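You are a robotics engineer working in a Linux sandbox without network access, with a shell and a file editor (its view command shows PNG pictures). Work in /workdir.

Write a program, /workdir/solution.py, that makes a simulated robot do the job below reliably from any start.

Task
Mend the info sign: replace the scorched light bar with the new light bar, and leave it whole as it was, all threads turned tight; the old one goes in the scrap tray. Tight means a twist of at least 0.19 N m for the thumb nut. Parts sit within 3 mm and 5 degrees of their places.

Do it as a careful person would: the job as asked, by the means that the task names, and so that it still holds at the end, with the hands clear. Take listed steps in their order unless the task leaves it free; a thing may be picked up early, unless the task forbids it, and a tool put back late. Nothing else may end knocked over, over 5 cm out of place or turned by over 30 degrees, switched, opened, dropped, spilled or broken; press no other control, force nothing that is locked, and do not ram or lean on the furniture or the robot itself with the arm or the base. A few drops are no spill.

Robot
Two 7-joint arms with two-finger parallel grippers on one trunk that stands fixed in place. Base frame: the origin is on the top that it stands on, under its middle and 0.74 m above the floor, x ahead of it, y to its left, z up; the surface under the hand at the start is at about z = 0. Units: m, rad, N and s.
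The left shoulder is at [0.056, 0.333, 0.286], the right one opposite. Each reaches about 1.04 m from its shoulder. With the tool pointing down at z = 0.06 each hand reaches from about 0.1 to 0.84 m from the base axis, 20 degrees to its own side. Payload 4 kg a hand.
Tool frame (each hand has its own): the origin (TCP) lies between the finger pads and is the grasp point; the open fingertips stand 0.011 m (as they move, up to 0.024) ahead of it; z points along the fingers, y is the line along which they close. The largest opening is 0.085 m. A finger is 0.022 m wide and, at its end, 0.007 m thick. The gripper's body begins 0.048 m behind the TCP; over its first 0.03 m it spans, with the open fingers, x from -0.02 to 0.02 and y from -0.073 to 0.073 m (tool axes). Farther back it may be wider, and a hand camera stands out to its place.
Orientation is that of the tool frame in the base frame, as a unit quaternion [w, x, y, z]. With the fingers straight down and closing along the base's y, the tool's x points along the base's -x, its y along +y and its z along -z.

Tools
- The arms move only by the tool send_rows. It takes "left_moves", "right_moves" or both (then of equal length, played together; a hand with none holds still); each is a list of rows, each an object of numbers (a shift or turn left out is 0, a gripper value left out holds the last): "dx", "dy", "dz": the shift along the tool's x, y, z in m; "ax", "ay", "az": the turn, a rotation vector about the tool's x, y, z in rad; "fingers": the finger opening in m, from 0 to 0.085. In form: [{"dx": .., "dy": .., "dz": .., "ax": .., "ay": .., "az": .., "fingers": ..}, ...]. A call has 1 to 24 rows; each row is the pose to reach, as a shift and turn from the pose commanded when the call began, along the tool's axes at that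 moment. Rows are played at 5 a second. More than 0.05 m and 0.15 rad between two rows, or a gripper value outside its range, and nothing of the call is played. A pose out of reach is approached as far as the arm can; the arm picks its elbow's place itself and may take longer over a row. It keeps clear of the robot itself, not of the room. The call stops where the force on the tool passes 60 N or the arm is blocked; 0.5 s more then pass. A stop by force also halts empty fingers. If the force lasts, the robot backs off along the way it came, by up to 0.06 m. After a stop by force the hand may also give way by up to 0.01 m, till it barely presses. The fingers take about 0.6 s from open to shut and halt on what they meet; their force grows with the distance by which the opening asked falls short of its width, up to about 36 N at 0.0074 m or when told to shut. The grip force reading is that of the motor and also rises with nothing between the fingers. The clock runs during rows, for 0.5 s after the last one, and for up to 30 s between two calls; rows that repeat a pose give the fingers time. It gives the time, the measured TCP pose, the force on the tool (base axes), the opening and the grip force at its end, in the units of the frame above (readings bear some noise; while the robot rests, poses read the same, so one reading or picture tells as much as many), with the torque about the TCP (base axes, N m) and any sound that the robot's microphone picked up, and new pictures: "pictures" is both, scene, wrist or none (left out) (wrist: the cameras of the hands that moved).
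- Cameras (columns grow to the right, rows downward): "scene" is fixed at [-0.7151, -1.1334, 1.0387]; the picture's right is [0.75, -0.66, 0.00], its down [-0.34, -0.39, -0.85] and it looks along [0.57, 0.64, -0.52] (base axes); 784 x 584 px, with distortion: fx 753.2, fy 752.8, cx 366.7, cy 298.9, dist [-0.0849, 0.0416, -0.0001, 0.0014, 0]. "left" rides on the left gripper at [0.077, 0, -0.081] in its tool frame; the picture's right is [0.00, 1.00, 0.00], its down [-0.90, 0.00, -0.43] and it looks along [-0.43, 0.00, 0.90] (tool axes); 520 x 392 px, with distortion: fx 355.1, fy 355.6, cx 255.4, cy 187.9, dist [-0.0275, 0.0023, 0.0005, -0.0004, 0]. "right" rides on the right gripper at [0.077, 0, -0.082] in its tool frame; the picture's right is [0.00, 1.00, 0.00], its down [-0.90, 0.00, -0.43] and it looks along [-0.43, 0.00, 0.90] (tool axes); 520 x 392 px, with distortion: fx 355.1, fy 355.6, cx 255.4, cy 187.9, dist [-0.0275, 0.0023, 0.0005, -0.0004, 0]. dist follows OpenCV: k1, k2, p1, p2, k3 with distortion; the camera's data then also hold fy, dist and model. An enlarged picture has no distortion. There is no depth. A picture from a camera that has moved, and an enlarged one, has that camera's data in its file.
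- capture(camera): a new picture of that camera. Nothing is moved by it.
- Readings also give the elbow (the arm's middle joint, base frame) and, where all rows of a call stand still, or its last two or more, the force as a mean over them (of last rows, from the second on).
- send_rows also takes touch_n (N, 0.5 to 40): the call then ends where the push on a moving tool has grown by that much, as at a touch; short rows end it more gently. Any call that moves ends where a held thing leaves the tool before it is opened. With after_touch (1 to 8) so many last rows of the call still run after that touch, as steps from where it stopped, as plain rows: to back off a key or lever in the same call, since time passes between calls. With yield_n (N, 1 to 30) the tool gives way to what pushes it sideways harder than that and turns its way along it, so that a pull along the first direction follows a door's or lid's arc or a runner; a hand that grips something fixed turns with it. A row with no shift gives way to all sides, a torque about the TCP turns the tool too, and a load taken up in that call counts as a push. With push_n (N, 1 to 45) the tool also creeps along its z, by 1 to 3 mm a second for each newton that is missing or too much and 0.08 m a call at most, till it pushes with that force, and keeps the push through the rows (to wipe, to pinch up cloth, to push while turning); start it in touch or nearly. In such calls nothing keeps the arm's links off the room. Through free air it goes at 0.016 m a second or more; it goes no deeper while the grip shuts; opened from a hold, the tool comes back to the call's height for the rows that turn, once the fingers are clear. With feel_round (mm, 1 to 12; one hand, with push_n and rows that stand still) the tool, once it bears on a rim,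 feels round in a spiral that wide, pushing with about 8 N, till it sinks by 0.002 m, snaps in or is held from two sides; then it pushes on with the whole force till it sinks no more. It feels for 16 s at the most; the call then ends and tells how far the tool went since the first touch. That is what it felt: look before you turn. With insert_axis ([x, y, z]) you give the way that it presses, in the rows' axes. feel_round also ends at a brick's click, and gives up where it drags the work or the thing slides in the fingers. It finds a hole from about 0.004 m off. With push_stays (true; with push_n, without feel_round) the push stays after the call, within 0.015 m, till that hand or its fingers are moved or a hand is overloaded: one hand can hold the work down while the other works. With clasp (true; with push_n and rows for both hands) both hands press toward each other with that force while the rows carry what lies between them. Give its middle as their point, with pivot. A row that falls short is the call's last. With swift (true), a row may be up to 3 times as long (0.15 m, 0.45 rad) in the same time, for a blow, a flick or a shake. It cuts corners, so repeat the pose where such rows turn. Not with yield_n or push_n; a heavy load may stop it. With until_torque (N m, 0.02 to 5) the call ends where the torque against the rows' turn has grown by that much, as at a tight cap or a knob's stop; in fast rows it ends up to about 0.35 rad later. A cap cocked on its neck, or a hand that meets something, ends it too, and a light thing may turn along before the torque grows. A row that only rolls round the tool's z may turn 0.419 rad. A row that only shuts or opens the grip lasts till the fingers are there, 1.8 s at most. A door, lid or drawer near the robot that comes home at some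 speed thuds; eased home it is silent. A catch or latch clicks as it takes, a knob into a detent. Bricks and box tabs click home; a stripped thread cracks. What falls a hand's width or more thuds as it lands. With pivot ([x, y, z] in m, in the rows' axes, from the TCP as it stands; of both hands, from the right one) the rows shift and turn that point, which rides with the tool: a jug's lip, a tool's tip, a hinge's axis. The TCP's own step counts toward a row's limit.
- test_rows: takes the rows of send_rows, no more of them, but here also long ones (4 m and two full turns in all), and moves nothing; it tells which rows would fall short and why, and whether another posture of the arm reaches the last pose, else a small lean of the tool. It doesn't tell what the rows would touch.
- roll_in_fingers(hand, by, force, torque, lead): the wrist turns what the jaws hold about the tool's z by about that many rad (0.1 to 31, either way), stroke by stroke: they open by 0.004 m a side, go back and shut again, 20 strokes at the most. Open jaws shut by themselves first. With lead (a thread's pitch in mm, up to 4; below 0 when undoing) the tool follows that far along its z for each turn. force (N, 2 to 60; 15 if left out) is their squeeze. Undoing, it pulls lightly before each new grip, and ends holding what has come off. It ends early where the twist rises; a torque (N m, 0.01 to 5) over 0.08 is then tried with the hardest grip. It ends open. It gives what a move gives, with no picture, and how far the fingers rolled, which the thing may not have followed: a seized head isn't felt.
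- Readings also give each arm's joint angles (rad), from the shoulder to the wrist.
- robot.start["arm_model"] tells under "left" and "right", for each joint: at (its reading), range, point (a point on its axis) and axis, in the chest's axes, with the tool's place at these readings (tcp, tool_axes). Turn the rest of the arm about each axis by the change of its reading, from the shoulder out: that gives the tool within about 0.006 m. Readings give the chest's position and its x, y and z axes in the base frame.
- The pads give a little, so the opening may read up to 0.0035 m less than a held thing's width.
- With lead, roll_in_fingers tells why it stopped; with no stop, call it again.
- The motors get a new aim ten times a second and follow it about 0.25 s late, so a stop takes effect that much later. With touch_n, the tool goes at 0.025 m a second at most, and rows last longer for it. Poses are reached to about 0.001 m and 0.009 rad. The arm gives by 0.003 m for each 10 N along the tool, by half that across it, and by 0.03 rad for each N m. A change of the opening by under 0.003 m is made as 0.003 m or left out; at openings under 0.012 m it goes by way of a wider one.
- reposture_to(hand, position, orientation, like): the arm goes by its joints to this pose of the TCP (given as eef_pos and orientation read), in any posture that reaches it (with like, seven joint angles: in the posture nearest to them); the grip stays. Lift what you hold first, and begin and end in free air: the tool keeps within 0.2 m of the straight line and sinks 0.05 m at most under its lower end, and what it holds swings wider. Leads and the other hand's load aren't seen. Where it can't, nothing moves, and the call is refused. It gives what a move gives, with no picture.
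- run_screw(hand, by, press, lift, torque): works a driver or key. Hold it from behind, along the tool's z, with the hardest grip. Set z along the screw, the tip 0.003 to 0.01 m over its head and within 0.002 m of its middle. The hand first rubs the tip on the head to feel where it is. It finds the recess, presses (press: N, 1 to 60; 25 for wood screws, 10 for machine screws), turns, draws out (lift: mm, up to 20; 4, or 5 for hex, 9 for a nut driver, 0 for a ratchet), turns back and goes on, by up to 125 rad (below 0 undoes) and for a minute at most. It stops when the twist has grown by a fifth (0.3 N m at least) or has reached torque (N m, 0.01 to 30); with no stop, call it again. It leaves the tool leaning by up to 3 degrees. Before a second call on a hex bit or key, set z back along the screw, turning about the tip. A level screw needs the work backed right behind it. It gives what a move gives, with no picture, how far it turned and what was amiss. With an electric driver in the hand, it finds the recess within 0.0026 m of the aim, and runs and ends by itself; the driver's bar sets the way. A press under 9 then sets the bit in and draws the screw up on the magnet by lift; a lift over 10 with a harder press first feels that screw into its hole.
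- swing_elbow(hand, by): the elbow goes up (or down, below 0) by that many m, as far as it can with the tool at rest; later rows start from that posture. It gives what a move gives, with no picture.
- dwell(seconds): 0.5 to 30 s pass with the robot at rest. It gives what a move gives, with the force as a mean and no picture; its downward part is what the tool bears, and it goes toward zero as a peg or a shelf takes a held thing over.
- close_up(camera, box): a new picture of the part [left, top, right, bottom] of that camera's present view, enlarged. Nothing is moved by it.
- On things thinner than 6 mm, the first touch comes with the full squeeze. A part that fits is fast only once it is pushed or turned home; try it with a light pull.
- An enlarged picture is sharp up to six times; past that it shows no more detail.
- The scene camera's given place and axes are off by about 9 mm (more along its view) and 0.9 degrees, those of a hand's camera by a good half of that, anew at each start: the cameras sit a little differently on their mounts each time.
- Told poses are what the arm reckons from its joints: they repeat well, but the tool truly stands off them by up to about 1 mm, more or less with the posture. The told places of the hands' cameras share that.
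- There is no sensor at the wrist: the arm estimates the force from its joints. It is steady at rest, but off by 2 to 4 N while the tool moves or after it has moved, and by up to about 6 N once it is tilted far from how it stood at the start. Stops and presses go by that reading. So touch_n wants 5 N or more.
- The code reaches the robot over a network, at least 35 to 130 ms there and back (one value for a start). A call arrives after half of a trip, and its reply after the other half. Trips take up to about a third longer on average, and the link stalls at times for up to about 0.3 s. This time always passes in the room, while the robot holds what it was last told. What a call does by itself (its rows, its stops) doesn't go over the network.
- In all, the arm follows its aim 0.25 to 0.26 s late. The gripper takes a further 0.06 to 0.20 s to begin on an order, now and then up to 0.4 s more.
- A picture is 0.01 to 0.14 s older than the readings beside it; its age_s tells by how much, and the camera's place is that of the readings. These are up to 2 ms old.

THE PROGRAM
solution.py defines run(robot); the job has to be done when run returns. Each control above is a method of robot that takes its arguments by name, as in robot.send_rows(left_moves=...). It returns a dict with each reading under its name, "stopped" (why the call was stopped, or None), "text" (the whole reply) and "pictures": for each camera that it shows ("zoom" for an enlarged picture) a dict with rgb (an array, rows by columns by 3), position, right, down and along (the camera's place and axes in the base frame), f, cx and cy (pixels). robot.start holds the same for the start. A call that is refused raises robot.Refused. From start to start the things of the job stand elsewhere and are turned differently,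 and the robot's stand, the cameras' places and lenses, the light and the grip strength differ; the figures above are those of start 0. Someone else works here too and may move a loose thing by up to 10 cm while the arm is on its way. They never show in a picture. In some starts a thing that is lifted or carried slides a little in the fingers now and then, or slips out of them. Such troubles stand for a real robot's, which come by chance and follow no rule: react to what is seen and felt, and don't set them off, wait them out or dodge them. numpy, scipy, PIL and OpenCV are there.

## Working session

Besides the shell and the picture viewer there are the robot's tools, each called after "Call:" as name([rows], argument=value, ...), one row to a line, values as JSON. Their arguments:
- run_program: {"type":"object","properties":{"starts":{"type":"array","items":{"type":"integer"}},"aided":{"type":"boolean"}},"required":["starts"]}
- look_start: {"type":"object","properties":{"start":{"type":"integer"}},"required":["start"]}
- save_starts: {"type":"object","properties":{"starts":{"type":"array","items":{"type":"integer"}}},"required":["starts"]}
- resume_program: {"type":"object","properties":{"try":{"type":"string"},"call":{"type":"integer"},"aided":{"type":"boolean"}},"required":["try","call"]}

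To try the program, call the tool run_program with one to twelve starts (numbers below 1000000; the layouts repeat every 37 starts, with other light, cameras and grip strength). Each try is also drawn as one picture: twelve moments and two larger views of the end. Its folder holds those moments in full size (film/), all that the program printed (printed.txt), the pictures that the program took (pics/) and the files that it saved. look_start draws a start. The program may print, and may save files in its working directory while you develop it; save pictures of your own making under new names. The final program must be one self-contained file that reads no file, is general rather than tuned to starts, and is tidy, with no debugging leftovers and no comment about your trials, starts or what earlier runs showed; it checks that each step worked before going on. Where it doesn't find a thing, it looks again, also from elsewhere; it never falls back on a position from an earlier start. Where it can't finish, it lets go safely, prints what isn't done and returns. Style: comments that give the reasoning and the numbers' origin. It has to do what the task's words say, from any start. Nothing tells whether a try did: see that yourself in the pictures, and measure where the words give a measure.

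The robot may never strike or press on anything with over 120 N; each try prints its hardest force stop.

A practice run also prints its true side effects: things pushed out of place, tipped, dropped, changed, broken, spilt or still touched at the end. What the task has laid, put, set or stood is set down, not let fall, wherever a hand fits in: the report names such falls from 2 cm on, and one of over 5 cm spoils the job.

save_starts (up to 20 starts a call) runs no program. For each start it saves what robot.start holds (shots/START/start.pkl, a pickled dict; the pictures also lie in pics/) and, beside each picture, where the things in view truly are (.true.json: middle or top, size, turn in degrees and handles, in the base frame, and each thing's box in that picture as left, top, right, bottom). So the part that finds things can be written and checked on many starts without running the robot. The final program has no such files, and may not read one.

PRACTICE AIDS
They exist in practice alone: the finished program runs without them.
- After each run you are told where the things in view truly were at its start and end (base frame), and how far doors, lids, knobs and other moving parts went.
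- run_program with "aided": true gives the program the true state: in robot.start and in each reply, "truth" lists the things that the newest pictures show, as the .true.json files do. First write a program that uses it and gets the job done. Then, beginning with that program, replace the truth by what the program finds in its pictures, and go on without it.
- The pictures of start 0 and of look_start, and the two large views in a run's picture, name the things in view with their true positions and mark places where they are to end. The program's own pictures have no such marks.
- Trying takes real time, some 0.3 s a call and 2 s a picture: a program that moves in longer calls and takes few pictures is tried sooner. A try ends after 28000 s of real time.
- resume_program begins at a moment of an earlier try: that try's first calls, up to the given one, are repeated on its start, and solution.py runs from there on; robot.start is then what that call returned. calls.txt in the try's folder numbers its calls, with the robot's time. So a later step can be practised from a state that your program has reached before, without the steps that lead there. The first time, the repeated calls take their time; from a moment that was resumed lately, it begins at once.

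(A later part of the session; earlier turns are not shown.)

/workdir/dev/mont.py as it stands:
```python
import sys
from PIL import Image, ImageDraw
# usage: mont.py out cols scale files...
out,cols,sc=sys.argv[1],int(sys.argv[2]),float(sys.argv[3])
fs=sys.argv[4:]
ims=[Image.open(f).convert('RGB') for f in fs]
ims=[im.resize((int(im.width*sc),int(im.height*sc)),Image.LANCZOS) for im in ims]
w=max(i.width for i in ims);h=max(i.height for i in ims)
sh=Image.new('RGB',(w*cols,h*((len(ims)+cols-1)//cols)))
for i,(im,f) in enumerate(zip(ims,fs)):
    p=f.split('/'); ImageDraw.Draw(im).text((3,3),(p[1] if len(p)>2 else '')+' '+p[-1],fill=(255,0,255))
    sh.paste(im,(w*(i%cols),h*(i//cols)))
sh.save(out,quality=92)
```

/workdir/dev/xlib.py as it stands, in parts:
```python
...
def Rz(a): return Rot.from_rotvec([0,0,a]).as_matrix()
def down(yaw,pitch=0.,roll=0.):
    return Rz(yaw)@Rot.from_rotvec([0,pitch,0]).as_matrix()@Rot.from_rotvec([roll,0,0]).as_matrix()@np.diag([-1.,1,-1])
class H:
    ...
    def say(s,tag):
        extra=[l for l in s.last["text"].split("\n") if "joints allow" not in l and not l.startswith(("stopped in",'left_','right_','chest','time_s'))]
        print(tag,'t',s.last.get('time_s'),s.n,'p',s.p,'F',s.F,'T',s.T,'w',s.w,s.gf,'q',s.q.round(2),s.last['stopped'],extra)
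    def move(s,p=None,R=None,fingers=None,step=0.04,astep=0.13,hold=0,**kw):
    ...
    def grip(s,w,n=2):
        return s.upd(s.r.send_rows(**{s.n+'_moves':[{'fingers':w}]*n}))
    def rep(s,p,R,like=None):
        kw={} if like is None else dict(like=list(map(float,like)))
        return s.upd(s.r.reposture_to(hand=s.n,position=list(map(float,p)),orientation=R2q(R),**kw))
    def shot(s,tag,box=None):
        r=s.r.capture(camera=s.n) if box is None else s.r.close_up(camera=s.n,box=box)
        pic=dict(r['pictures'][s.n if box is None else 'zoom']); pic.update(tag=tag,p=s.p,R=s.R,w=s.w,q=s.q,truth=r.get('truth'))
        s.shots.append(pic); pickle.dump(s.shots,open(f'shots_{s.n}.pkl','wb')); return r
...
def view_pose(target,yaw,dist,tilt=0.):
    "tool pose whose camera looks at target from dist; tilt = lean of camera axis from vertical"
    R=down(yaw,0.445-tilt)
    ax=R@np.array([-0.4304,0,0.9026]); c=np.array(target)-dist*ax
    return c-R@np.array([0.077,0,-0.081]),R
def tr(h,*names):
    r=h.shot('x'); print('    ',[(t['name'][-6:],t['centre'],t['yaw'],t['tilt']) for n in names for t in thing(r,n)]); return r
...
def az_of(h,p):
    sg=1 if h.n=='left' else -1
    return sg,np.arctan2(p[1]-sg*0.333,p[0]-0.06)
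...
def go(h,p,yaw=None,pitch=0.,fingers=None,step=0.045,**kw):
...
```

View /workdir/dev/m.jpg

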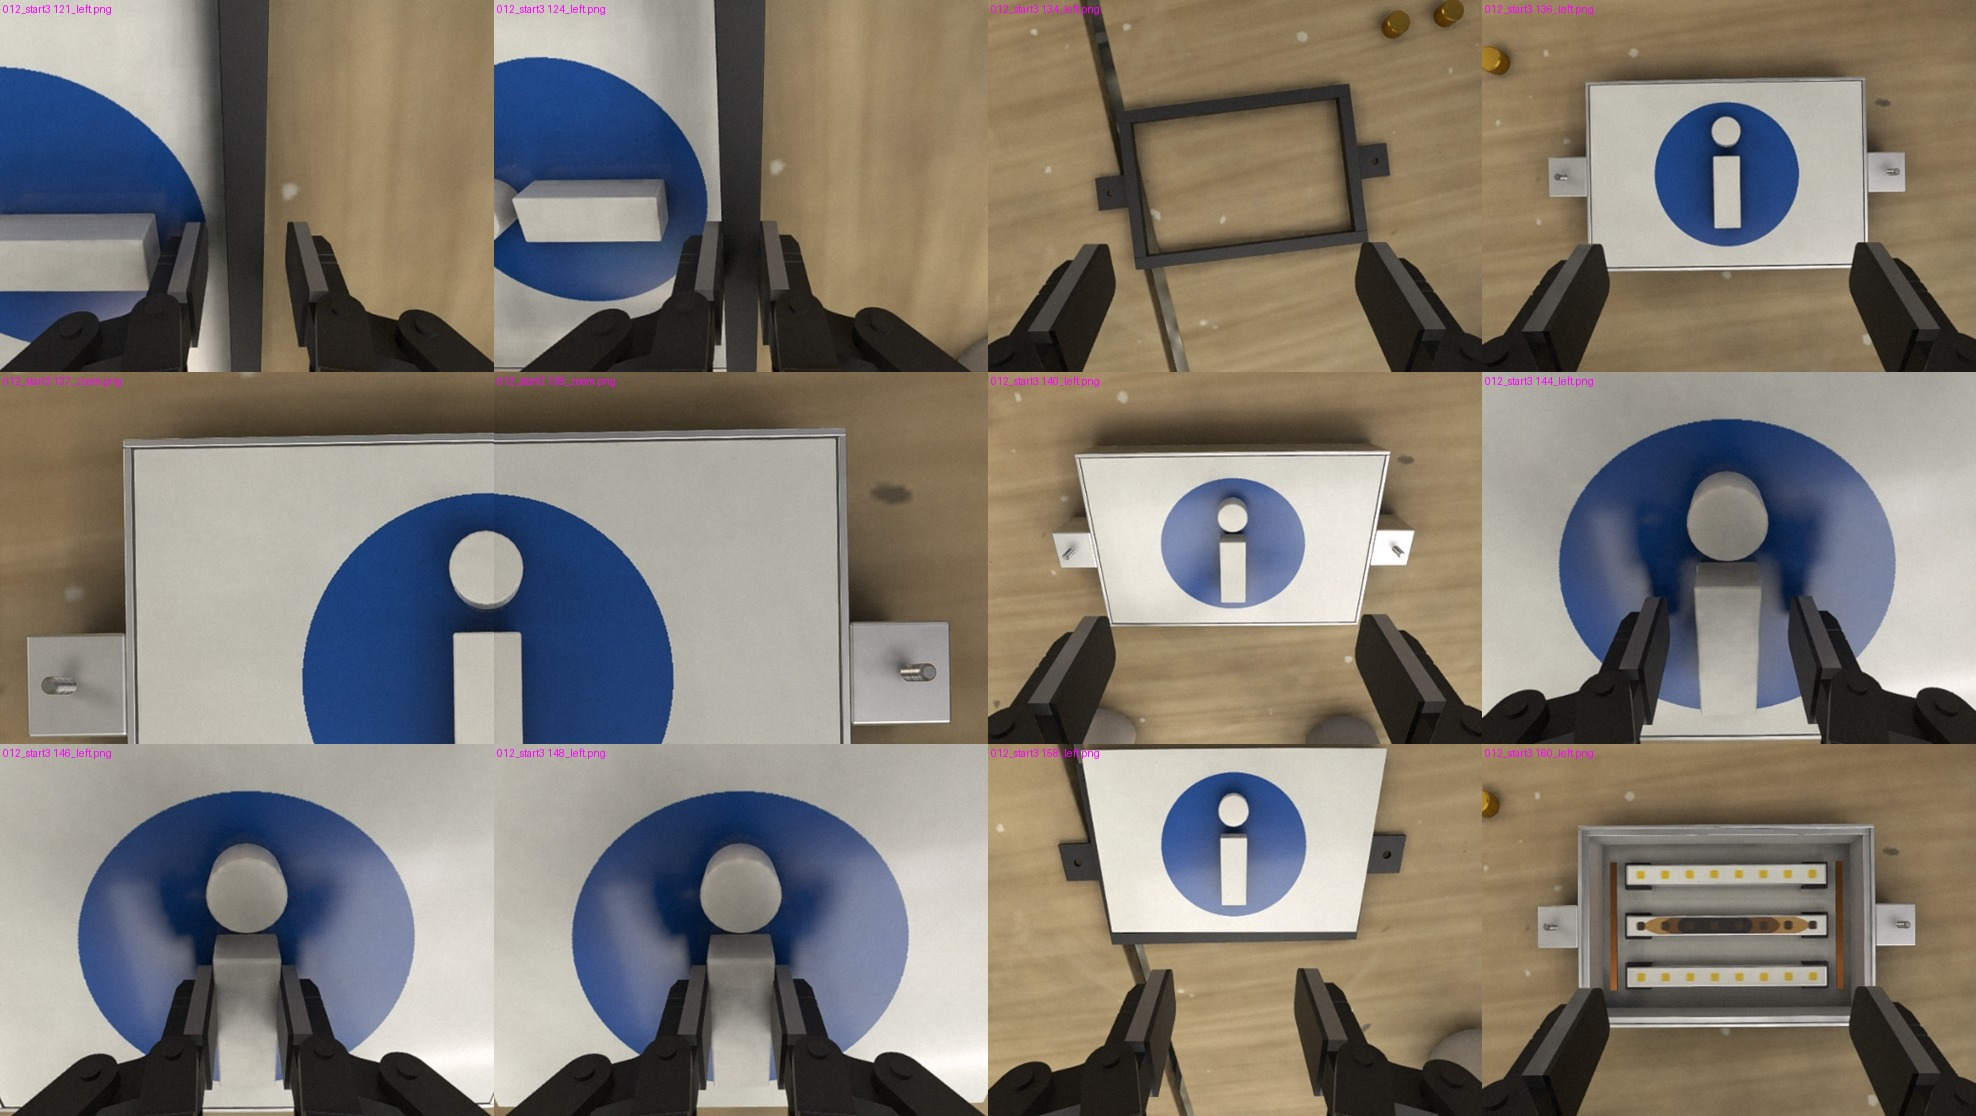

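View /workdir/dev/m2.jpg

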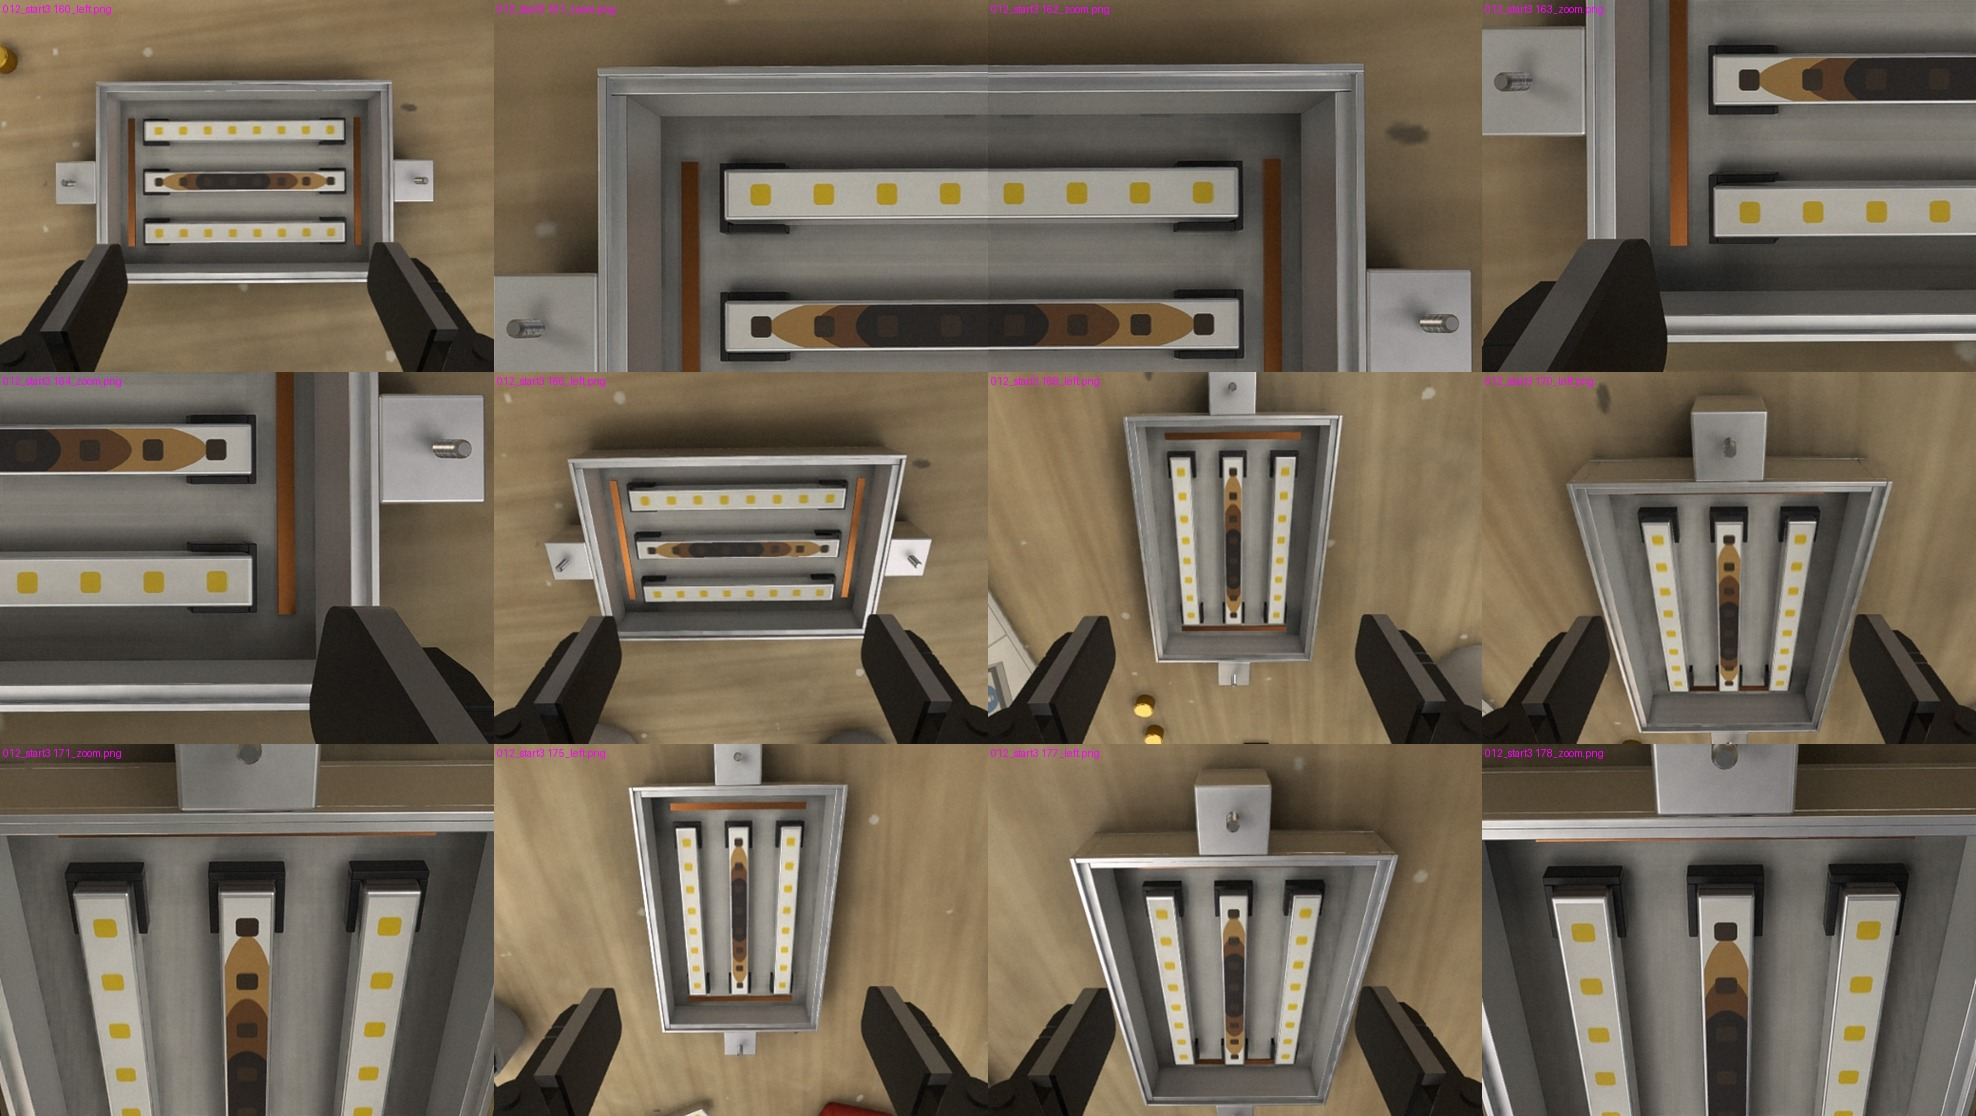

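```bash
cd /workdir; python3 - <<'E' >> dev/xlib.py
import pickle
d=pickle.load(open('shots/3/start.pkl','rb'))
print('MODEL=',repr(d['arm_model']))
E
cat >> dev/xlib.py <<'E'
import cv2
def rod(v): return cv2.Rodrigues(np.asarray(v,float))[0]
def logR(R): return Rot.from_matrix(R).as_rotvec()
class Kin:
    def __init__(s,m):
        s.at=np.array(m['at']); s.P=np.array(m['point'])+[0,0,0.2858]; s.A=np.array(m['axis']); s.A/=np.linalg.norm(s.A,axis=1)[:,None]
        s.tcp=np.array(m['tcp'])+[0,0,0.2858]; s.R0=Rot.from_matrix(np.array(m['tool_axes']).T).as_matrix(); s.rng=np.array(m['range'])
    def fk(s,q):
        R=np.eye(3); t=np.zeros(3); P=[];A=[]
        for i in range(7):
            P.append(R@s.P[i]+t); A.append(R@s.A[i])
            R=R@rod(s.A[i]*(q[i]-s.at[i])); t=P[-1]-R@s.P[i]
        return R@s.tcp+t,R@s.R0,np.array(P),np.array(A)
    def ik(s,p,R,q):
        q=np.array(q,float); fr=[0,1,3,4,5,6]
        for it in range(60):
            pp,RR,P,A=s.fk(q); e=np.r_[p-pp,0.3*logR(R@RR.T)]
            if np.linalg.norm(e)<1e-4: return q
            J=np.c_[np.cross(A,pp-P),0.3*A].T[:,fr]
            d=np.linalg.solve(J.T@J+1e-4*np.eye(6),J.T@e); q[fr]+=d*min(1,0.4/np.abs(d).max())
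        return None
def planar(h,p,yaw,pitch=0.):
    sg,az=az_of(h,p); k=Kin(MODEL[h.n])
    return k.ik(np.array(p),down(yaw,pitch),[-sg*az,0.5,0,1.7,0,0.94,np.pi-sg*(yaw-az)])
def jgo(h,p,yaw,pitch=0.):
    q=planar(h,p,yaw,pitch); t=h.last.get('time_s'); q0=h.q
    try: h.rep(p,down(yaw,pitch),like=q)
    except h.r.Refused as e: print('refused',e,q); return False
    print('   jgo want',q.round(2),'dq',np.abs(q-q0).max().round(2),'dt',h.last['time_s']-(t or 0),'err',h.p-p,logR(down(yaw,pitch).T@h.R)); h.say('jgo'); return True
E
cat > dev/x8.py <<'E'
def run(robot):
    L=H(robot,'left'); R=H(robot,'right')
    jgo(R,[0.2,-0.65,0.35],-2.8)
    for p,yaw in [([0.34,0.11,0.25],1.4),([0.34,0.11,0.25],3.0),([0.34,0.11,0.25],4.5),([0.17,-0.21,0.15],3.0),([0.1,-0.12,0.15],1.5),([0.17,-0.42,0.15],1.5),([0.40,-0.3,0.15],1.5),([0.36,0.6,0.15],3.0),([0.32,0.36,0.15],3.0)]:
        if not jgo(L,p,yaw): continue
        L.move(L.p-[0,0,0.09]); L.say('down'); L.move(L.p+[0,0,0.09]); L.say('up')
    L.move(L.p+[0.15,0,0]); L.say('x'); L.move(L.p+[0,-0.3,0]); L.say('y'); L.move(L.p+[0,0.3,0]); L.say('y')
    jgo(L,[0.2,0.65,0.35],2.8)
    for p,yaw in [([0.34,0.11,0.25],-1.4),([0.34,0.25,0.2],-3.0),([0.1,-0.09,0.15],-1.5),([0.15,-0.62,0.15],-3.0)]:
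        if not jgo(R,p,yaw): continue
        R.move(R.p-[0,0,0.09]); R.say('down'); R.move(R.p+[0,0,0.09]); R.say('up')
E
cat dev/xlib.py dev/x8.py > solution.py; python3 - <<'E'
exec(open('/workdir/dev/xlib.py').read())
class h: pass
for n,sg in (('left',1),('right',-1)):
    h.n=n; k=Kin(MODEL[n]); print(k.fk(np.zeros(7)))
    print(planar(h,[0.34,0.11*sg,0.25],1.4*sg))
E
```

```text
(array([0.06  , 0.3287, 1.3305]), array([[-1.    ,  0.0001,  0.0001],
       [-0.0001, -1.    ,  0.    ],
       [ 0.0001,  0.    ,  1.    ]]), array([[0.06  , 0.33  , 0.1575],
       [0.06  , 0.3354, 0.2858],
       [0.06  , 0.3418, 0.4962],
       [0.06  , 0.3353, 0.7066],
       [0.06  , 0.3289, 0.9151],
       [0.06  , 0.3287, 1.021 ],
       [0.06  , 0.3287, 1.1884]]), array([[ 0.    ,  0.    , -1.    ],
       [-0.0001,  1.    ,  0.    ],
       [ 0.    , -0.    ,  1.    ],
       [ 0.    ,  1.    ,  0.    ],
       [-0.    , -0.    ,  1.    ],
       [-0.    ,  1.    , -0.    ],
       [ 0.0001,  0.    ,  1.    ]]))
[ 0.6621  0.1784  0.      1.8554 -0.0001  1.1078  1.0794]
(array([ 0.0599, -0.3287,  1.3304]), array([[-1.    ,  0.0002, -0.0001],
       [-0.0002, -1.    ,  0.    ],
       [-0.0001,  0.    ,  1.    ]]), array([[ 0.06  , -0.33  ,  0.1575],
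       [ 0.06  , -0.3354,  0.2858],
       [ 0.06  , -0.3418,  0.4962],
       [ 0.06  , -0.3354,  0.7066],
       [ 0.06  , -0.329 ,  0.915 ],
       [ 0.06  , -0.3288,  1.0209],
       [ 0.0599, -0.3287,  1.1884]]), array([[ 0.    ,  0.    ,  1.    ],
       [-0.0001,  1.    ,  0.    ],
       [ 0.0001,  0.    , -1.    ],
       [-0.0001,  1.    ,  0.    ],
       [ 0.0001,  0.    , -1.    ],
       [-0.0001,  1.    , -0.    ],
       [ 0.0001, -0.    , -1.    ]]))
[0.6622 0.1788 0.     1.8553 0.0001 1.1077 1.0793]
```

Call:
run_program(starts=[3])

```text
start 3: the program crashed; ended at 44 s after 18 calls; force stops 0; side effects: none; picture: runs/013_start3/film.png
truly, at the start (base frame, m): sign housing middle [0.337, 0.112, 0.027], turned -97.0 degrees; new light bar middle [0.171, -0.212, 0.008], turned -157.0 degrees; sign face middle [0.337, 0.112, 0.047], turned -97.0 degrees; sign frame middle [0.337, 0.112, 0.047], turned -97.0 degrees; thumb nut middle [0.353, 0.257, 0.053], turned -97.0 degrees; thumb nut middle [0.32, -0.032, 0.053], turned -97.0 degrees; scrap top [0.425, -0.32, 0.004], turned -114.0 degrees; scrap tray middle [0.425, -0.32, 0.014], turned -114.0 degrees; repair leaflet middle [0.713, 0.101, 0.133], turned -85.0 degrees
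truly, at the end (base frame, m): sign housing middle [0.337, 0.112, 0.027], turned -97.0 degrees; new light bar middle [0.171, -0.212, 0.008], turned -157.0 degrees; sign face middle [0.337, 0.112, 0.047], turned -97.0 degrees; sign frame middle [0.337, 0.112, 0.047], turned -97.0 degrees; thumb nut middle [0.32, -0.032, 0.053], turned -97.0 degrees; scrap tray middle [0.425, -0.32, 0.014], turned -114.0 degrees
1.86  0.    1.11 -0.52] None []
   jgo want [ 0.66  0.18  0.    1.85 -0.    1.11 -2.02] dq 1.5 dt 5.099999999999998 err [ 0.      0.0003 -0.0004] [-0.0059 -0.0022  0.003 ]
jgo t 23.9 left p [0.34   0.1103 0.2496] F [-0.6 -0.6 -2.5] T [ 0.05 -0.1  -0.06] w 0.0851 0.1 q [ 0.7   0.18  0.04  1.86 -0.    1.1  -2.01] None []
down t 25.2 left p [0.3395 0.1105 0.1601] F [-0.3 -1.6 -0.7] T [ 0.21 -0.11 -0.02] w 0.0851 0.0 q [ 0.69  0.31  0.04  2.02 -0.01  0.81 -2.  ] None []
up t 26.5 left p [0.3391 0.1102 0.2505] F [ 0.1  0.  -1.8] T [ 0.03  0.12 -0.02] w 0.0851 0.1 q [ 0.7   0.18  0.04  1.86 -0.    1.11 -2.01] None []
   jgo want [ 1.37  0.71  0.    1.35 -0.    1.09 -1.23] dq 0.79 dt 3.1000000000000014 err [-0.0004  0.0001  0.0001] [ 0.006  -0.0004  0.0006]
jgo t 29.6 left p [ 0.1696 -0.2099  0.1501] F [ 0.9 -0.3 -2.4] T [0.09 0.01 0.05] w 0.0851 0.1 q [ 1.36  0.71 -0.02  1.34  0.01  1.09 -1.24] None []
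down t 30.7 left p [ 0.1699 -0.2107  0.0593] F [ 0.6  0.3 -1.5] T [-0.09 -0.13 -0.03] w 0.0851 0.0 q [ 1.36  0.83 -0.01  1.43  0.02  0.88 -1.24] None []
up t 31.9 left p [ 0.1698 -0.2097  0.1508] F [-0.8 -0.7 -2.6] T [ 0.2  -0.16 -0.1 ] w 0.0851 0.1 q [ 1.36  0.71 -0.02  1.35  0.01  1.09 -1.24] None []
   jgo want [ 1.48  0.51  0.    1.73 -0.    0.91  0.16] dq 1.4 dt 4.600000000000001 err [-0.0001 -0.0002 -0.0002] [0.0043 0.0013 0.0042]
jgo t 36.5 left p [ 0.0999 -0.1202  0.1498] F [ 0.3 -0.9 -2.4] T [ 0.1  -0.02 -0.01] w 0.0851 0.1 q [ 1.46  0.51 -0.03  1.73  0.02  0.9   0.14] None []
down t 37.7 left p [ 0.0996 -0.1201  0.0596] F [ 0.3  0.1 -0.3] T [0.02 0.05 0.05] w 0.0851 0.1 q [ 1.46  0.66 -0.04  1.82  0.04  0.66  0.13] None []
up t 39.0 left p [ 0.1    -0.1202  0.1504] F [-1.4 -1.2 -1.6] T [ 0.24 -0.18 -0.12] w 0.0851 0.0 q [ 1.44  0.51 -0.06  1.73  0.04  0.9   0.13] None []
refused it found no way there; nothing moved None
Traceback (most recent call last):
  File "solution.py", line 115, in run
    if not jgo(L,p,yaw): continue
           ~~~^^^^^^^^^
  File "solution.py", line 110, in jgo
    print('   jgo want',q.round(2),'dq',np.abs(q-q0).max().round(2),'dt',h.last['time_s']-(t or 0),'err',h.p-p,logR(down(yaw,pitch).T@h.R)); h.say('jgo'); return True
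                        ^^^^^^^
AttributeError: 'NoneType' object has no attribute 'round'
```

```bash
cd /workdir; cat /workdir/runs/013*/printed.txt | sed 's/F \[.*w 0.08[0-9]* [0-9.]*//' | cut -c1-250
```

```text
   jgo want [-1.16  0.09  0.    1.63  0.    1.43  1.5 ] dq 1.0 dt 3.6 err [-0.0011 -0.0002  0.0001] [0.0059 0.001  0.0021]
jgo t 3.6 right p [ 0.1989 -0.6502  0.3501]  q [-1.07  0.09  0.11  1.62 -0.01  1.43  1.52] None []
   jgo want [ 0.66  0.18  0.    1.86 -0.    1.11  1.08] dq 1.6 dt 8.9 err [ 0.0001  0.0002 -0.0001] [ 0.0028 -0.0002  0.0062]
jgo t 8.9 left p [0.3401 0.1102 0.2499]  q [ 0.61  0.18 -0.06  1.86  0.01  1.1   1.07] None []
down t 10.1 left p [0.3396 0.1098 0.1592]  q [ 0.64  0.31 -0.03  2.02  0.01  0.81  1.06] None []
up t 11.2 left p [0.3398 0.1098 0.2502]  q [ 0.63  0.18 -0.04  1.86  0.01  1.1   1.06] None []
   jgo want [ 0.66  0.18  0.    1.86 -0.    1.11 -0.52] dq 1.59 dt 5.300000000000001 err [ 0.0001  0.     -0.0001] [-0.0041 -0.0017  0.0006]
jgo t 16.5 left p [0.3401 0.11   0.2499]  q [ 0.66  0.18  0.01  1.86 -0.    1.11 -0.51] None []
down t 17.7 left p [0.3404 0.1098 0.1597]  q [ 0.66  0.31  0.    2.02 -0.    0.81 -0.51] None []
up t 18.8 left p [0.3399 0.11   0.2502]  q [ 0.66  0.18 -0.    1.86  0.    1.11 -0.52] None []
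   jgo want [ 0.66  0.18  0.    1.85 -0.    1.11 -2.02] dq 1.5 dt 5.099999999999998 err [ 0.      0.0003 -0.0004] [-0.0059 -0.0022  0.003 ]
jgo t 23.9 left p [0.34   0.1103 0.2496]  q [ 0.7   0.18  0.04  1.86 -0.    1.1  -2.01] None []
down t 25.2 left p [0.3395 0.1105 0.1601]  q [ 0.69  0.31  0.04  2.02 -0.01  0.81 -2.  ] None []
up t 26.5 left p [0.3391 0.1102 0.2505]  q [ 0.7   0.18  0.04  1.86 -0.    1.11 -2.01] None []
   jgo want [ 1.37  0.71  0.    1.35 -0.    1.09 -1.23] dq 0.79 dt 3.1000000000000014 err [-0.0004  0.0001  0.0001] [ 0.006  -0.0004  0.0006]
jgo t 29.6 left p [ 0.1696 -0.2099  0.1501]  q [ 1.36  0.71 -0.02  1.34  0.01  1.09 -1.24] None []
down t 30.7 left p [ 0.1699 -0.2107  0.0593]  q [ 1.36  0.83 -0.01  1.43  0.02  0.88 -1.24] None []
up t 31.9 left p [ 0.1698 -0.2097  0.1508]  q [ 1.36  0.71 -0.02  1.35  0.01  1.09 -1.24] None []
   jgo want [ 1.48  0.51  0.    1.73 -0.    0.91  0.16] dq 1.4 dt 4.600000000000001 err [-0.0001 -0.0002 -0.0002] [0.0043 0.0013 0.0042]
jgo t 36.5 left p [ 0.0999 -0.1202  0.1498]  q [ 1.46  0.51 -0.03  1.73  0.02  0.9   0.14] None []
down t 37.7 left p [ 0.0996 -0.1201  0.0596]  q [ 1.46  0.66 -0.04  1.82  0.04  0.66  0.13] None []
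up t 39.0 left p [ 0.1    -0.1202  0.1504]  q [ 1.44  0.51 -0.06  1.73  0.04  0.9   0.13] None []
refused it found no way there; nothing moved None
Traceback (most recent call last):
  File "solution.py", line 115, in run
    if not jgo(L,p,yaw): continue
           ~~~^^^^^^^^^
  File "solution.py", line 110, in jgo
    print('   jgo want',q.round(2),'dq',np.abs(q-q0).max().round(2),'dt',h.last['time_s']-(t or 0),'err',h.p-p,logR(down(yaw,pitch).T@h.R)); h.say('jgo'); return True
                        ^^^^^^^
AttributeError: 'NoneType' object has no attribute 'round'
```

```bash
cd /workdir; tail -2 runs/012_start3/calls.txt; cat > dev/x9.py <<'E'
def run(robot):
    L=H(robot,'left'); R=H(robot,'right'); yaw=np.radians(-96.6); c=np.array([0.3362,0.1127,0]); S=Rz(yaw)
    def P(x,y,z): return c+S@np.array([x,y,z])
    jgo(L,[0.3,0.42,0.3],2.0)
    jgo(R,P(0,0,0.2),yaw); R.shot('over'); R.move(P(0,0,0.1),fingers=0.034); R.shot('over2'); R.move(P(0,0,0.0335)); R.move(P(0,0,0.0335)); R.say('at bar'); R.shot('at')
    R.grip(0.0,1); R.say('grip')
    for i in range(5):
        R.move(R.p+[0,0,0.003]); R.say('pull')
    R.move(R.p+[0,0,0.03]); tr(R,'scorched light bar','sign housing')
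    R.move(R.p+[0,0,0.04]); R.shot('held')
    go(R,[0.425,-0.32,0.12],np.radians(-114)); R.say('tray'); R.shot('tray'); R.move([0.425,-0.32,0.045]); R.move([0.425,-0.32,0.02],touch_n=6,step=0.003); R.say('down')
    R.grip(0.034,1); R.move(R.p+[0,0,0.2],fingers=0.04); tr(R,'scorched light bar')
    jgo(R,[0.2,-0.65,0.35],-2.8)
    L.grip(0.085,1)
    p,_=view_pose(P(0,0,0.02),yaw+np.pi,0.25,0.3); jgo(L,p,yaw+np.pi,0.145); L.shot('empty'); L.shot('z',[200,20,320,110]); L.shot('z',[200,210,320,300])
    p,_=view_pose(P(-0.085,0,0.01),yaw+np.pi,0.16,0.0); go(L,p,yaw+np.pi,0.445); L.shot('cr'); L.shot('z',[195,143,315,233])
    p,_=view_pose(P(-0.085,0,0.01),yaw+np.pi,0.2,0.7); go(L,p,yaw+np.pi,0.445-0.7); L.shot('cr'); L.shot('z',[195,143,315,233])
    p,_=view_pose(P(-0.125,0.08,0.04),yaw+np.pi,0.16,0.3); go(L,p,yaw+np.pi,0.445-0.3); L.shot('corner'); L.shot('z',[210,154,300,222])
    jgo(L,[0.171,-0.212,0.15],np.radians(23)); L.shot('new')
    L.move([0.171,-0.212,0.0285],fingers=0.04); L.move([0.171,-0.212,0.0285]); L.grip(0.0,1); L.say('grip'); L.shot('g')
    L.move(L.p+[0,0,0.09]); go(L,P(0,0,0.12),yaw+np.pi); L.say('over'); L.shot('over'); L.move(P(0,0,0.06),down(yaw+np.pi)); L.move(P(0,0,0.06),down(yaw+np.pi)); L.say('over');tr(L,'new light bar','sign housing')
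E
cat dev/xlib.py dev/x9.py > solution.py
```

```text
154 404.4 s close_up
155 405.6 s send_rows
```

Call:
resume_program(try="runs/012_start3", call=155, aided=true)

```text
start 3: the program ran to its end; ended at 466 s after 52 calls; force stops 0; side effects: is bar1 is still touched; picture: runs/014_start3/film.png
truly, at the start (base frame, m): sign housing middle [0.337, 0.112, 0.027], turned -97.0 degrees; new light bar middle [0.171, -0.212, 0.008], turned -157.0 degrees; sign face middle [0.337, 0.112, 0.047], turned -97.0 degrees; sign frame middle [0.337, 0.112, 0.047], turned -97.0 degrees; thumb nut middle [0.353, 0.257, 0.053], turned -97.0 degrees; thumb nut middle [0.32, -0.032, 0.053], turned -97.0 degrees; scrap top [0.425, -0.32, 0.004], turned -114.0 degrees; scrap tray middle [0.425, -0.32, 0.014], turned -114.0 degrees; repair leaflet middle [0.713, 0.101, 0.133], turned -85.0 degrees
truly, at the end (base frame, m): sign housing middle [0.336, 0.113, 0.027], turned -97.0 degrees; light bar middle [0.29, 0.118, 0.013], turned -97.0 degrees; new light bar middle [0.336, 0.112, 0.039], turned -96.0 degrees; light bar middle [0.382, 0.108, 0.013], turned -97.0 degrees; sign face middle [0.368, 0.587, 0.024], turned -98.0 degrees; sign frame middle [0.359, 0.591, 0.007], turned -97.0 degrees; thumb nut middle [0.479, 0.33, 0.008], turned -35.0 degrees; thumb nut middle [0.48, 0.39, 0.008], turned -135.0 degrees; scorched light bar middle [0.426, -0.32, 0.012], turned -114.0 degrees; scrap top [0.425, -0.32, 0.004], turned -114.0 degrees; repair leaflet middle [0.713, 0.101, 0.133], turned -85.0 degrees; scrap tray middle [0.425, -0.32, 0.014], turned -114.0 degrees
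25.4 right p [0.3353 0.112  0.0427] F [-1.  -0.8 -0.8] T [ 0.18 -0.23 -0.03] w 0.0178 42.7 q [ 1.    0.8  -0.02  1.57  0.02  0.77  0.43] None []
pull t 426.2 right p [0.3363 0.1122 0.0456] F [-0.9 -0.5 -0.5] T [ 0.08 -0.23 -0.02] w 0.0178 42.5 q [ 1.    0.8  -0.02  1.57  0.02  0.78  0.43] None []
pull t 426.9 right p [0.3353 0.1117 0.0484] F [-0.4 -0.1 -0.6] T [ 0.14 -0.06 -0.03] w 0.0178 43.3 q [ 1.    0.79 -0.02  1.57  0.02  0.78  0.43] None []
     [('ht bar', [0.335, 0.113, 0.058], -97.0, 0), ('ousing', [0.336, 0.113, 0.027], -97.0, 0)]
tray t 431.8 right p [ 0.4242 -0.3185  0.1189] F [-0.6  0.4  0.2] T [-0.09 -0.05  0.06] w 0.0178 42.4 q [ 0.08  0.4   0.07  2.06 -0.04  0.68  1.16] None []
down t 435.5 right p [ 0.4258 -0.3204  0.0328] F [-1.5 -1.   1. ] T [ 0.26 -0.26 -0.02] w 0.0178 43.3 q [ 0.05  0.61  0.04  2.12 -0.06  0.41  1.19] stopped in row 7 (right hand): the force on the tool changed by as much as was asked; the commanded pose now lies on the row's line, as far along as the tool got []
     [('ht bar', [0.426, -0.32, 0.012], -114.0, 0)]
   jgo want [-1.16  0.09  0.    1.63  0.    1.43  1.5 ] dq 1.22 dt 3.900000000000034 err [ 0.0002  0.0003 -0.0001] [-0.0023  0.0016  0.0021]
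jgo t 442.8 right p [ 0.2002 -0.6497  0.3499] F [-0.7 -0.1  1.5] T [ 0.13 -0.17  0.02] w 0.0399 0.0 q [-1.13  0.09  0.04  1.63 -0.    1.42  1.51] None []
   jgo want [ 0.57  0.26  0.    2.08 -0.19  0.75  1.25] dq 1.0 dt 3.1999999999999886 err [-0.0004 -0.0005 -0.0003] [-0.0029 -0.0002 -0.0019]
jgo t 446.7 left p [0.3347 0.1029 0.1673] F [-0.8 -0.8 -2.2] T [ 0.08  0.02 -0.07] w 0.0851 0.1 q [ 0.55  0.26 -0.04  2.08 -0.18  0.75  1.23] None []
   jgo want [ 1.37  0.71  0.    1.34 -0.    1.09  1.37] dq 1.28 dt 4.199999999999989 err [-0.0004  0.0002 -0.0004] [ 0.      0.     -0.0012]
jgo t 456.8 left p [ 0.1706 -0.2118  0.1496] F [ 0.4 -0.2 -2.1] T [-0.02 -0.01  0.07] w 0.0851 0.1 q [ 1.35  0.71 -0.03  1.34  0.02  1.09  1.35] None []
grip t 460.1 left p [ 0.171  -0.2116  0.0285] F [ 0.5 -1.  -1.1] T [0.19 0.06 0.07] w 0.0178 43.0 q [ 1.34  0.88 -0.04  1.45  0.05  0.81  1.34] None []
over t 463.8 left p [0.3367 0.112  0.1196] F [ 0.  -1.7 -2.2] T [ 0.21 -0.08 -0.03] w 0.0178 42.7 q [ 0.86  0.39  0.26  2.09 -0.15  0.68  1.18] None []
over t 465.7 left p [0.3364 0.1123 0.0599] F [ 0.6 -1.5 -2.5] T [ 0.2  -0.02  0.1 ] w 0.0178 42.6 q [ 0.81  0.52  0.19  2.16 -0.21  0.47  1.23] None []
     [('ht bar', [0.336, 0.112, 0.039], -96.0, 0), ('ousing', [0.336, 0.113, 0.027], -97.0, 0)]
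```

```bash
cd /workdir; cat /workdir/runs/014*/printed.txt | cut -c1-250;  python3 dev/mont.py dev/m.jpg 4 0.95 $(ls runs/014_start3/pics/*.png| grep -v 000_ | head -12); python3 dev/mont.py dev/m2.jpg 4 0.95 $(ls runs/014_start3/pics/*.png| grep -v 000_ | tail -n +13)
```

```text
   jgo want [-0.36 -0.1   0.    1.98 -0.    1.26  1.51] dq 2.08 dt 6.800000000000011 err [-0.0008  0.0001 -0.0001] [-0.0006  0.0028  0.0017]
jgo t 411.0 left p [0.2992 0.4201 0.2999] F [ 0.1 -1.2 -2.1] T [0.12 0.12 0.04] w 0.0851 0.0 q [-0.43 -0.1  -0.05  1.98 -0.01  1.26  1.52] None []
   jgo want [1.01 0.59 0.   1.4  0.   1.16 0.45] dq 2.62 dt 14.900000000000034 err [0.0001 0.0003 0.    ] [ 0.0042 -0.0017  0.0008]
jgo t 419.1 right p [0.3363 0.113  0.2   ] F [ 0.5 -0.5 -0.6] T [0.1  0.01 0.06] w 0.0851 0.0 q [ 0.99  0.59 -0.04  1.39  0.02  1.17  0.43] None []
at bar t 422.0 right p [0.3354 0.1121 0.0335] F [-0.1 -0.7  0.8] T [ 0.13 -0.08  0.04] w 0.0336 0.1 q [ 1.    0.82 -0.02  1.57  0.02  0.75  0.43] None []
grip t 423.2 right p [0.3355 0.1121 0.0336] F [-0.1 -0.7  1. ] T [ 0.14 -0.11  0.03] w 0.0178 42.7 q [ 1.    0.82 -0.02  1.57  0.02  0.75  0.43] None []
pull t 424.0 right p [0.3355 0.1119 0.0365] F [-0.9  0.  -0.8] T [ 0.09 -0.29  0.04] w 0.0178 43.0 q [ 1.    0.81 -0.02  1.57  0.02  0.76  0.43] None []
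pull t 424.7 right p [0.3354 0.1118 0.0396] F [-0.9 -0.6 -0.7] T [ 0.17 -0.21 -0.01] w 0.0178 42.6 q [ 1.    0.81 -0.02  1.57  0.02  0.76  0.43] None []
pull t 425.4 right p [0.3353 0.112  0.0427] F [-1.  -0.8 -0.8] T [ 0.18 -0.23 -0.03] w 0.0178 42.7 q [ 1.    0.8  -0.02  1.57  0.02  0.77  0.43] None []
pull t 426.2 right p [0.3363 0.1122 0.0456] F [-0.9 -0.5 -0.5] T [ 0.08 -0.23 -0.02] w 0.0178 42.5 q [ 1.    0.8  -0.02  1.57  0.02  0.78  0.43] None []
pull t 426.9 right p [0.3353 0.1117 0.0484] F [-0.4 -0.1 -0.6] T [ 0.14 -0.06 -0.03] w 0.0178 43.3 q [ 1.    0.79 -0.02  1.57  0.02  0.78  0.43] None []
     [('ht bar', [0.335, 0.113, 0.058], -97.0, 0), ('ousing', [0.336, 0.113, 0.027], -97.0, 0)]
tray t 431.8 right p [ 0.4242 -0.3185  0.1189] F [-0.6  0.4  0.2] T [-0.09 -0.05  0.06] w 0.0178 42.4 q [ 0.08  0.4   0.07  2.06 -0.04  0.68  1.16] None []
down t 435.5 right p [ 0.4258 -0.3204  0.0328] F [-1.5 -1.   1. ] T [ 0.26 -0.26 -0.02] w 0.0178 43.3 q [ 0.05  0.61  0.04  2.12 -0.06  0.41  1.19] stopped in row 7 (right hand): the force on the tool changed by as much as was asked; the commanded po
     [('ht bar', [0.426, -0.32, 0.012], -114.0, 0)]
   jgo want [-1.16  0.09  0.    1.63  0.    1.43  1.5 ] dq 1.22 dt 3.900000000000034 err [ 0.0002  0.0003 -0.0001] [-0.0023  0.0016  0.0021]
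jgo t 442.8 right p [ 0.2002 -0.6497  0.3499] F [-0.7 -0.1  1.5] T [ 0.13 -0.17  0.02] w 0.0399 0.0 q [-1.13  0.09  0.04  1.63 -0.    1.42  1.51] None []
   jgo want [ 0.57  0.26  0.    2.08 -0.19  0.75  1.25] dq 1.0 dt 3.1999999999999886 err [-0.0004 -0.0005 -0.0003] [-0.0029 -0.0002 -0.0019]
jgo t 446.7 left p [0.3347 0.1029 0.1673] F [-0.8 -0.8 -2.2] T [ 0.08  0.02 -0.07] w 0.0851 0.1 q [ 0.55  0.26 -0.04  2.08 -0.18  0.75  1.23] None []
   jgo want [ 1.37  0.71  0.    1.34 -0.    1.09  1.37] dq 1.28 dt 4.199999999999989 err [-0.0004  0.0002 -0.0004] [ 0.      0.     -0.0012]
jgo t 456.8 left p [ 0.1706 -0.2118  0.1496] F [ 0.4 -0.2 -2.1] T [-0.02 -0.01  0.07] w 0.0851 0.1 q [ 1.35  0.71 -0.03  1.34  0.02  1.09  1.35] None []
grip t 460.1 left p [ 0.171  -0.2116  0.0285] F [ 0.5 -1.  -1.1] T [0.19 0.06 0.07] w 0.0178 43.0 q [ 1.34  0.88 -0.04  1.45  0.05  0.81  1.34] None []
over t 463.8 left p [0.3367 0.112  0.1196] F [ 0.  -1.7 -2.2] T [ 0.21 -0.08 -0.03] w 0.0178 42.7 q [ 0.86  0.39  0.26  2.09 -0.15  0.68  1.18] None []
over t 465.7 left p [0.3364 0.1123 0.0599] F [ 0.6 -1.5 -2.5] T [ 0.2  -0.02  0.1 ] w 0.0178 42.6 q [ 0.81  0.52  0.19  2.16 -0.21  0.47  1.23] None []
     [('ht bar', [0.336, 0.112, 0.039], -96.0, 0), ('ousing', [0.336, 0.113, 0.027], -97.0, 0)]
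```

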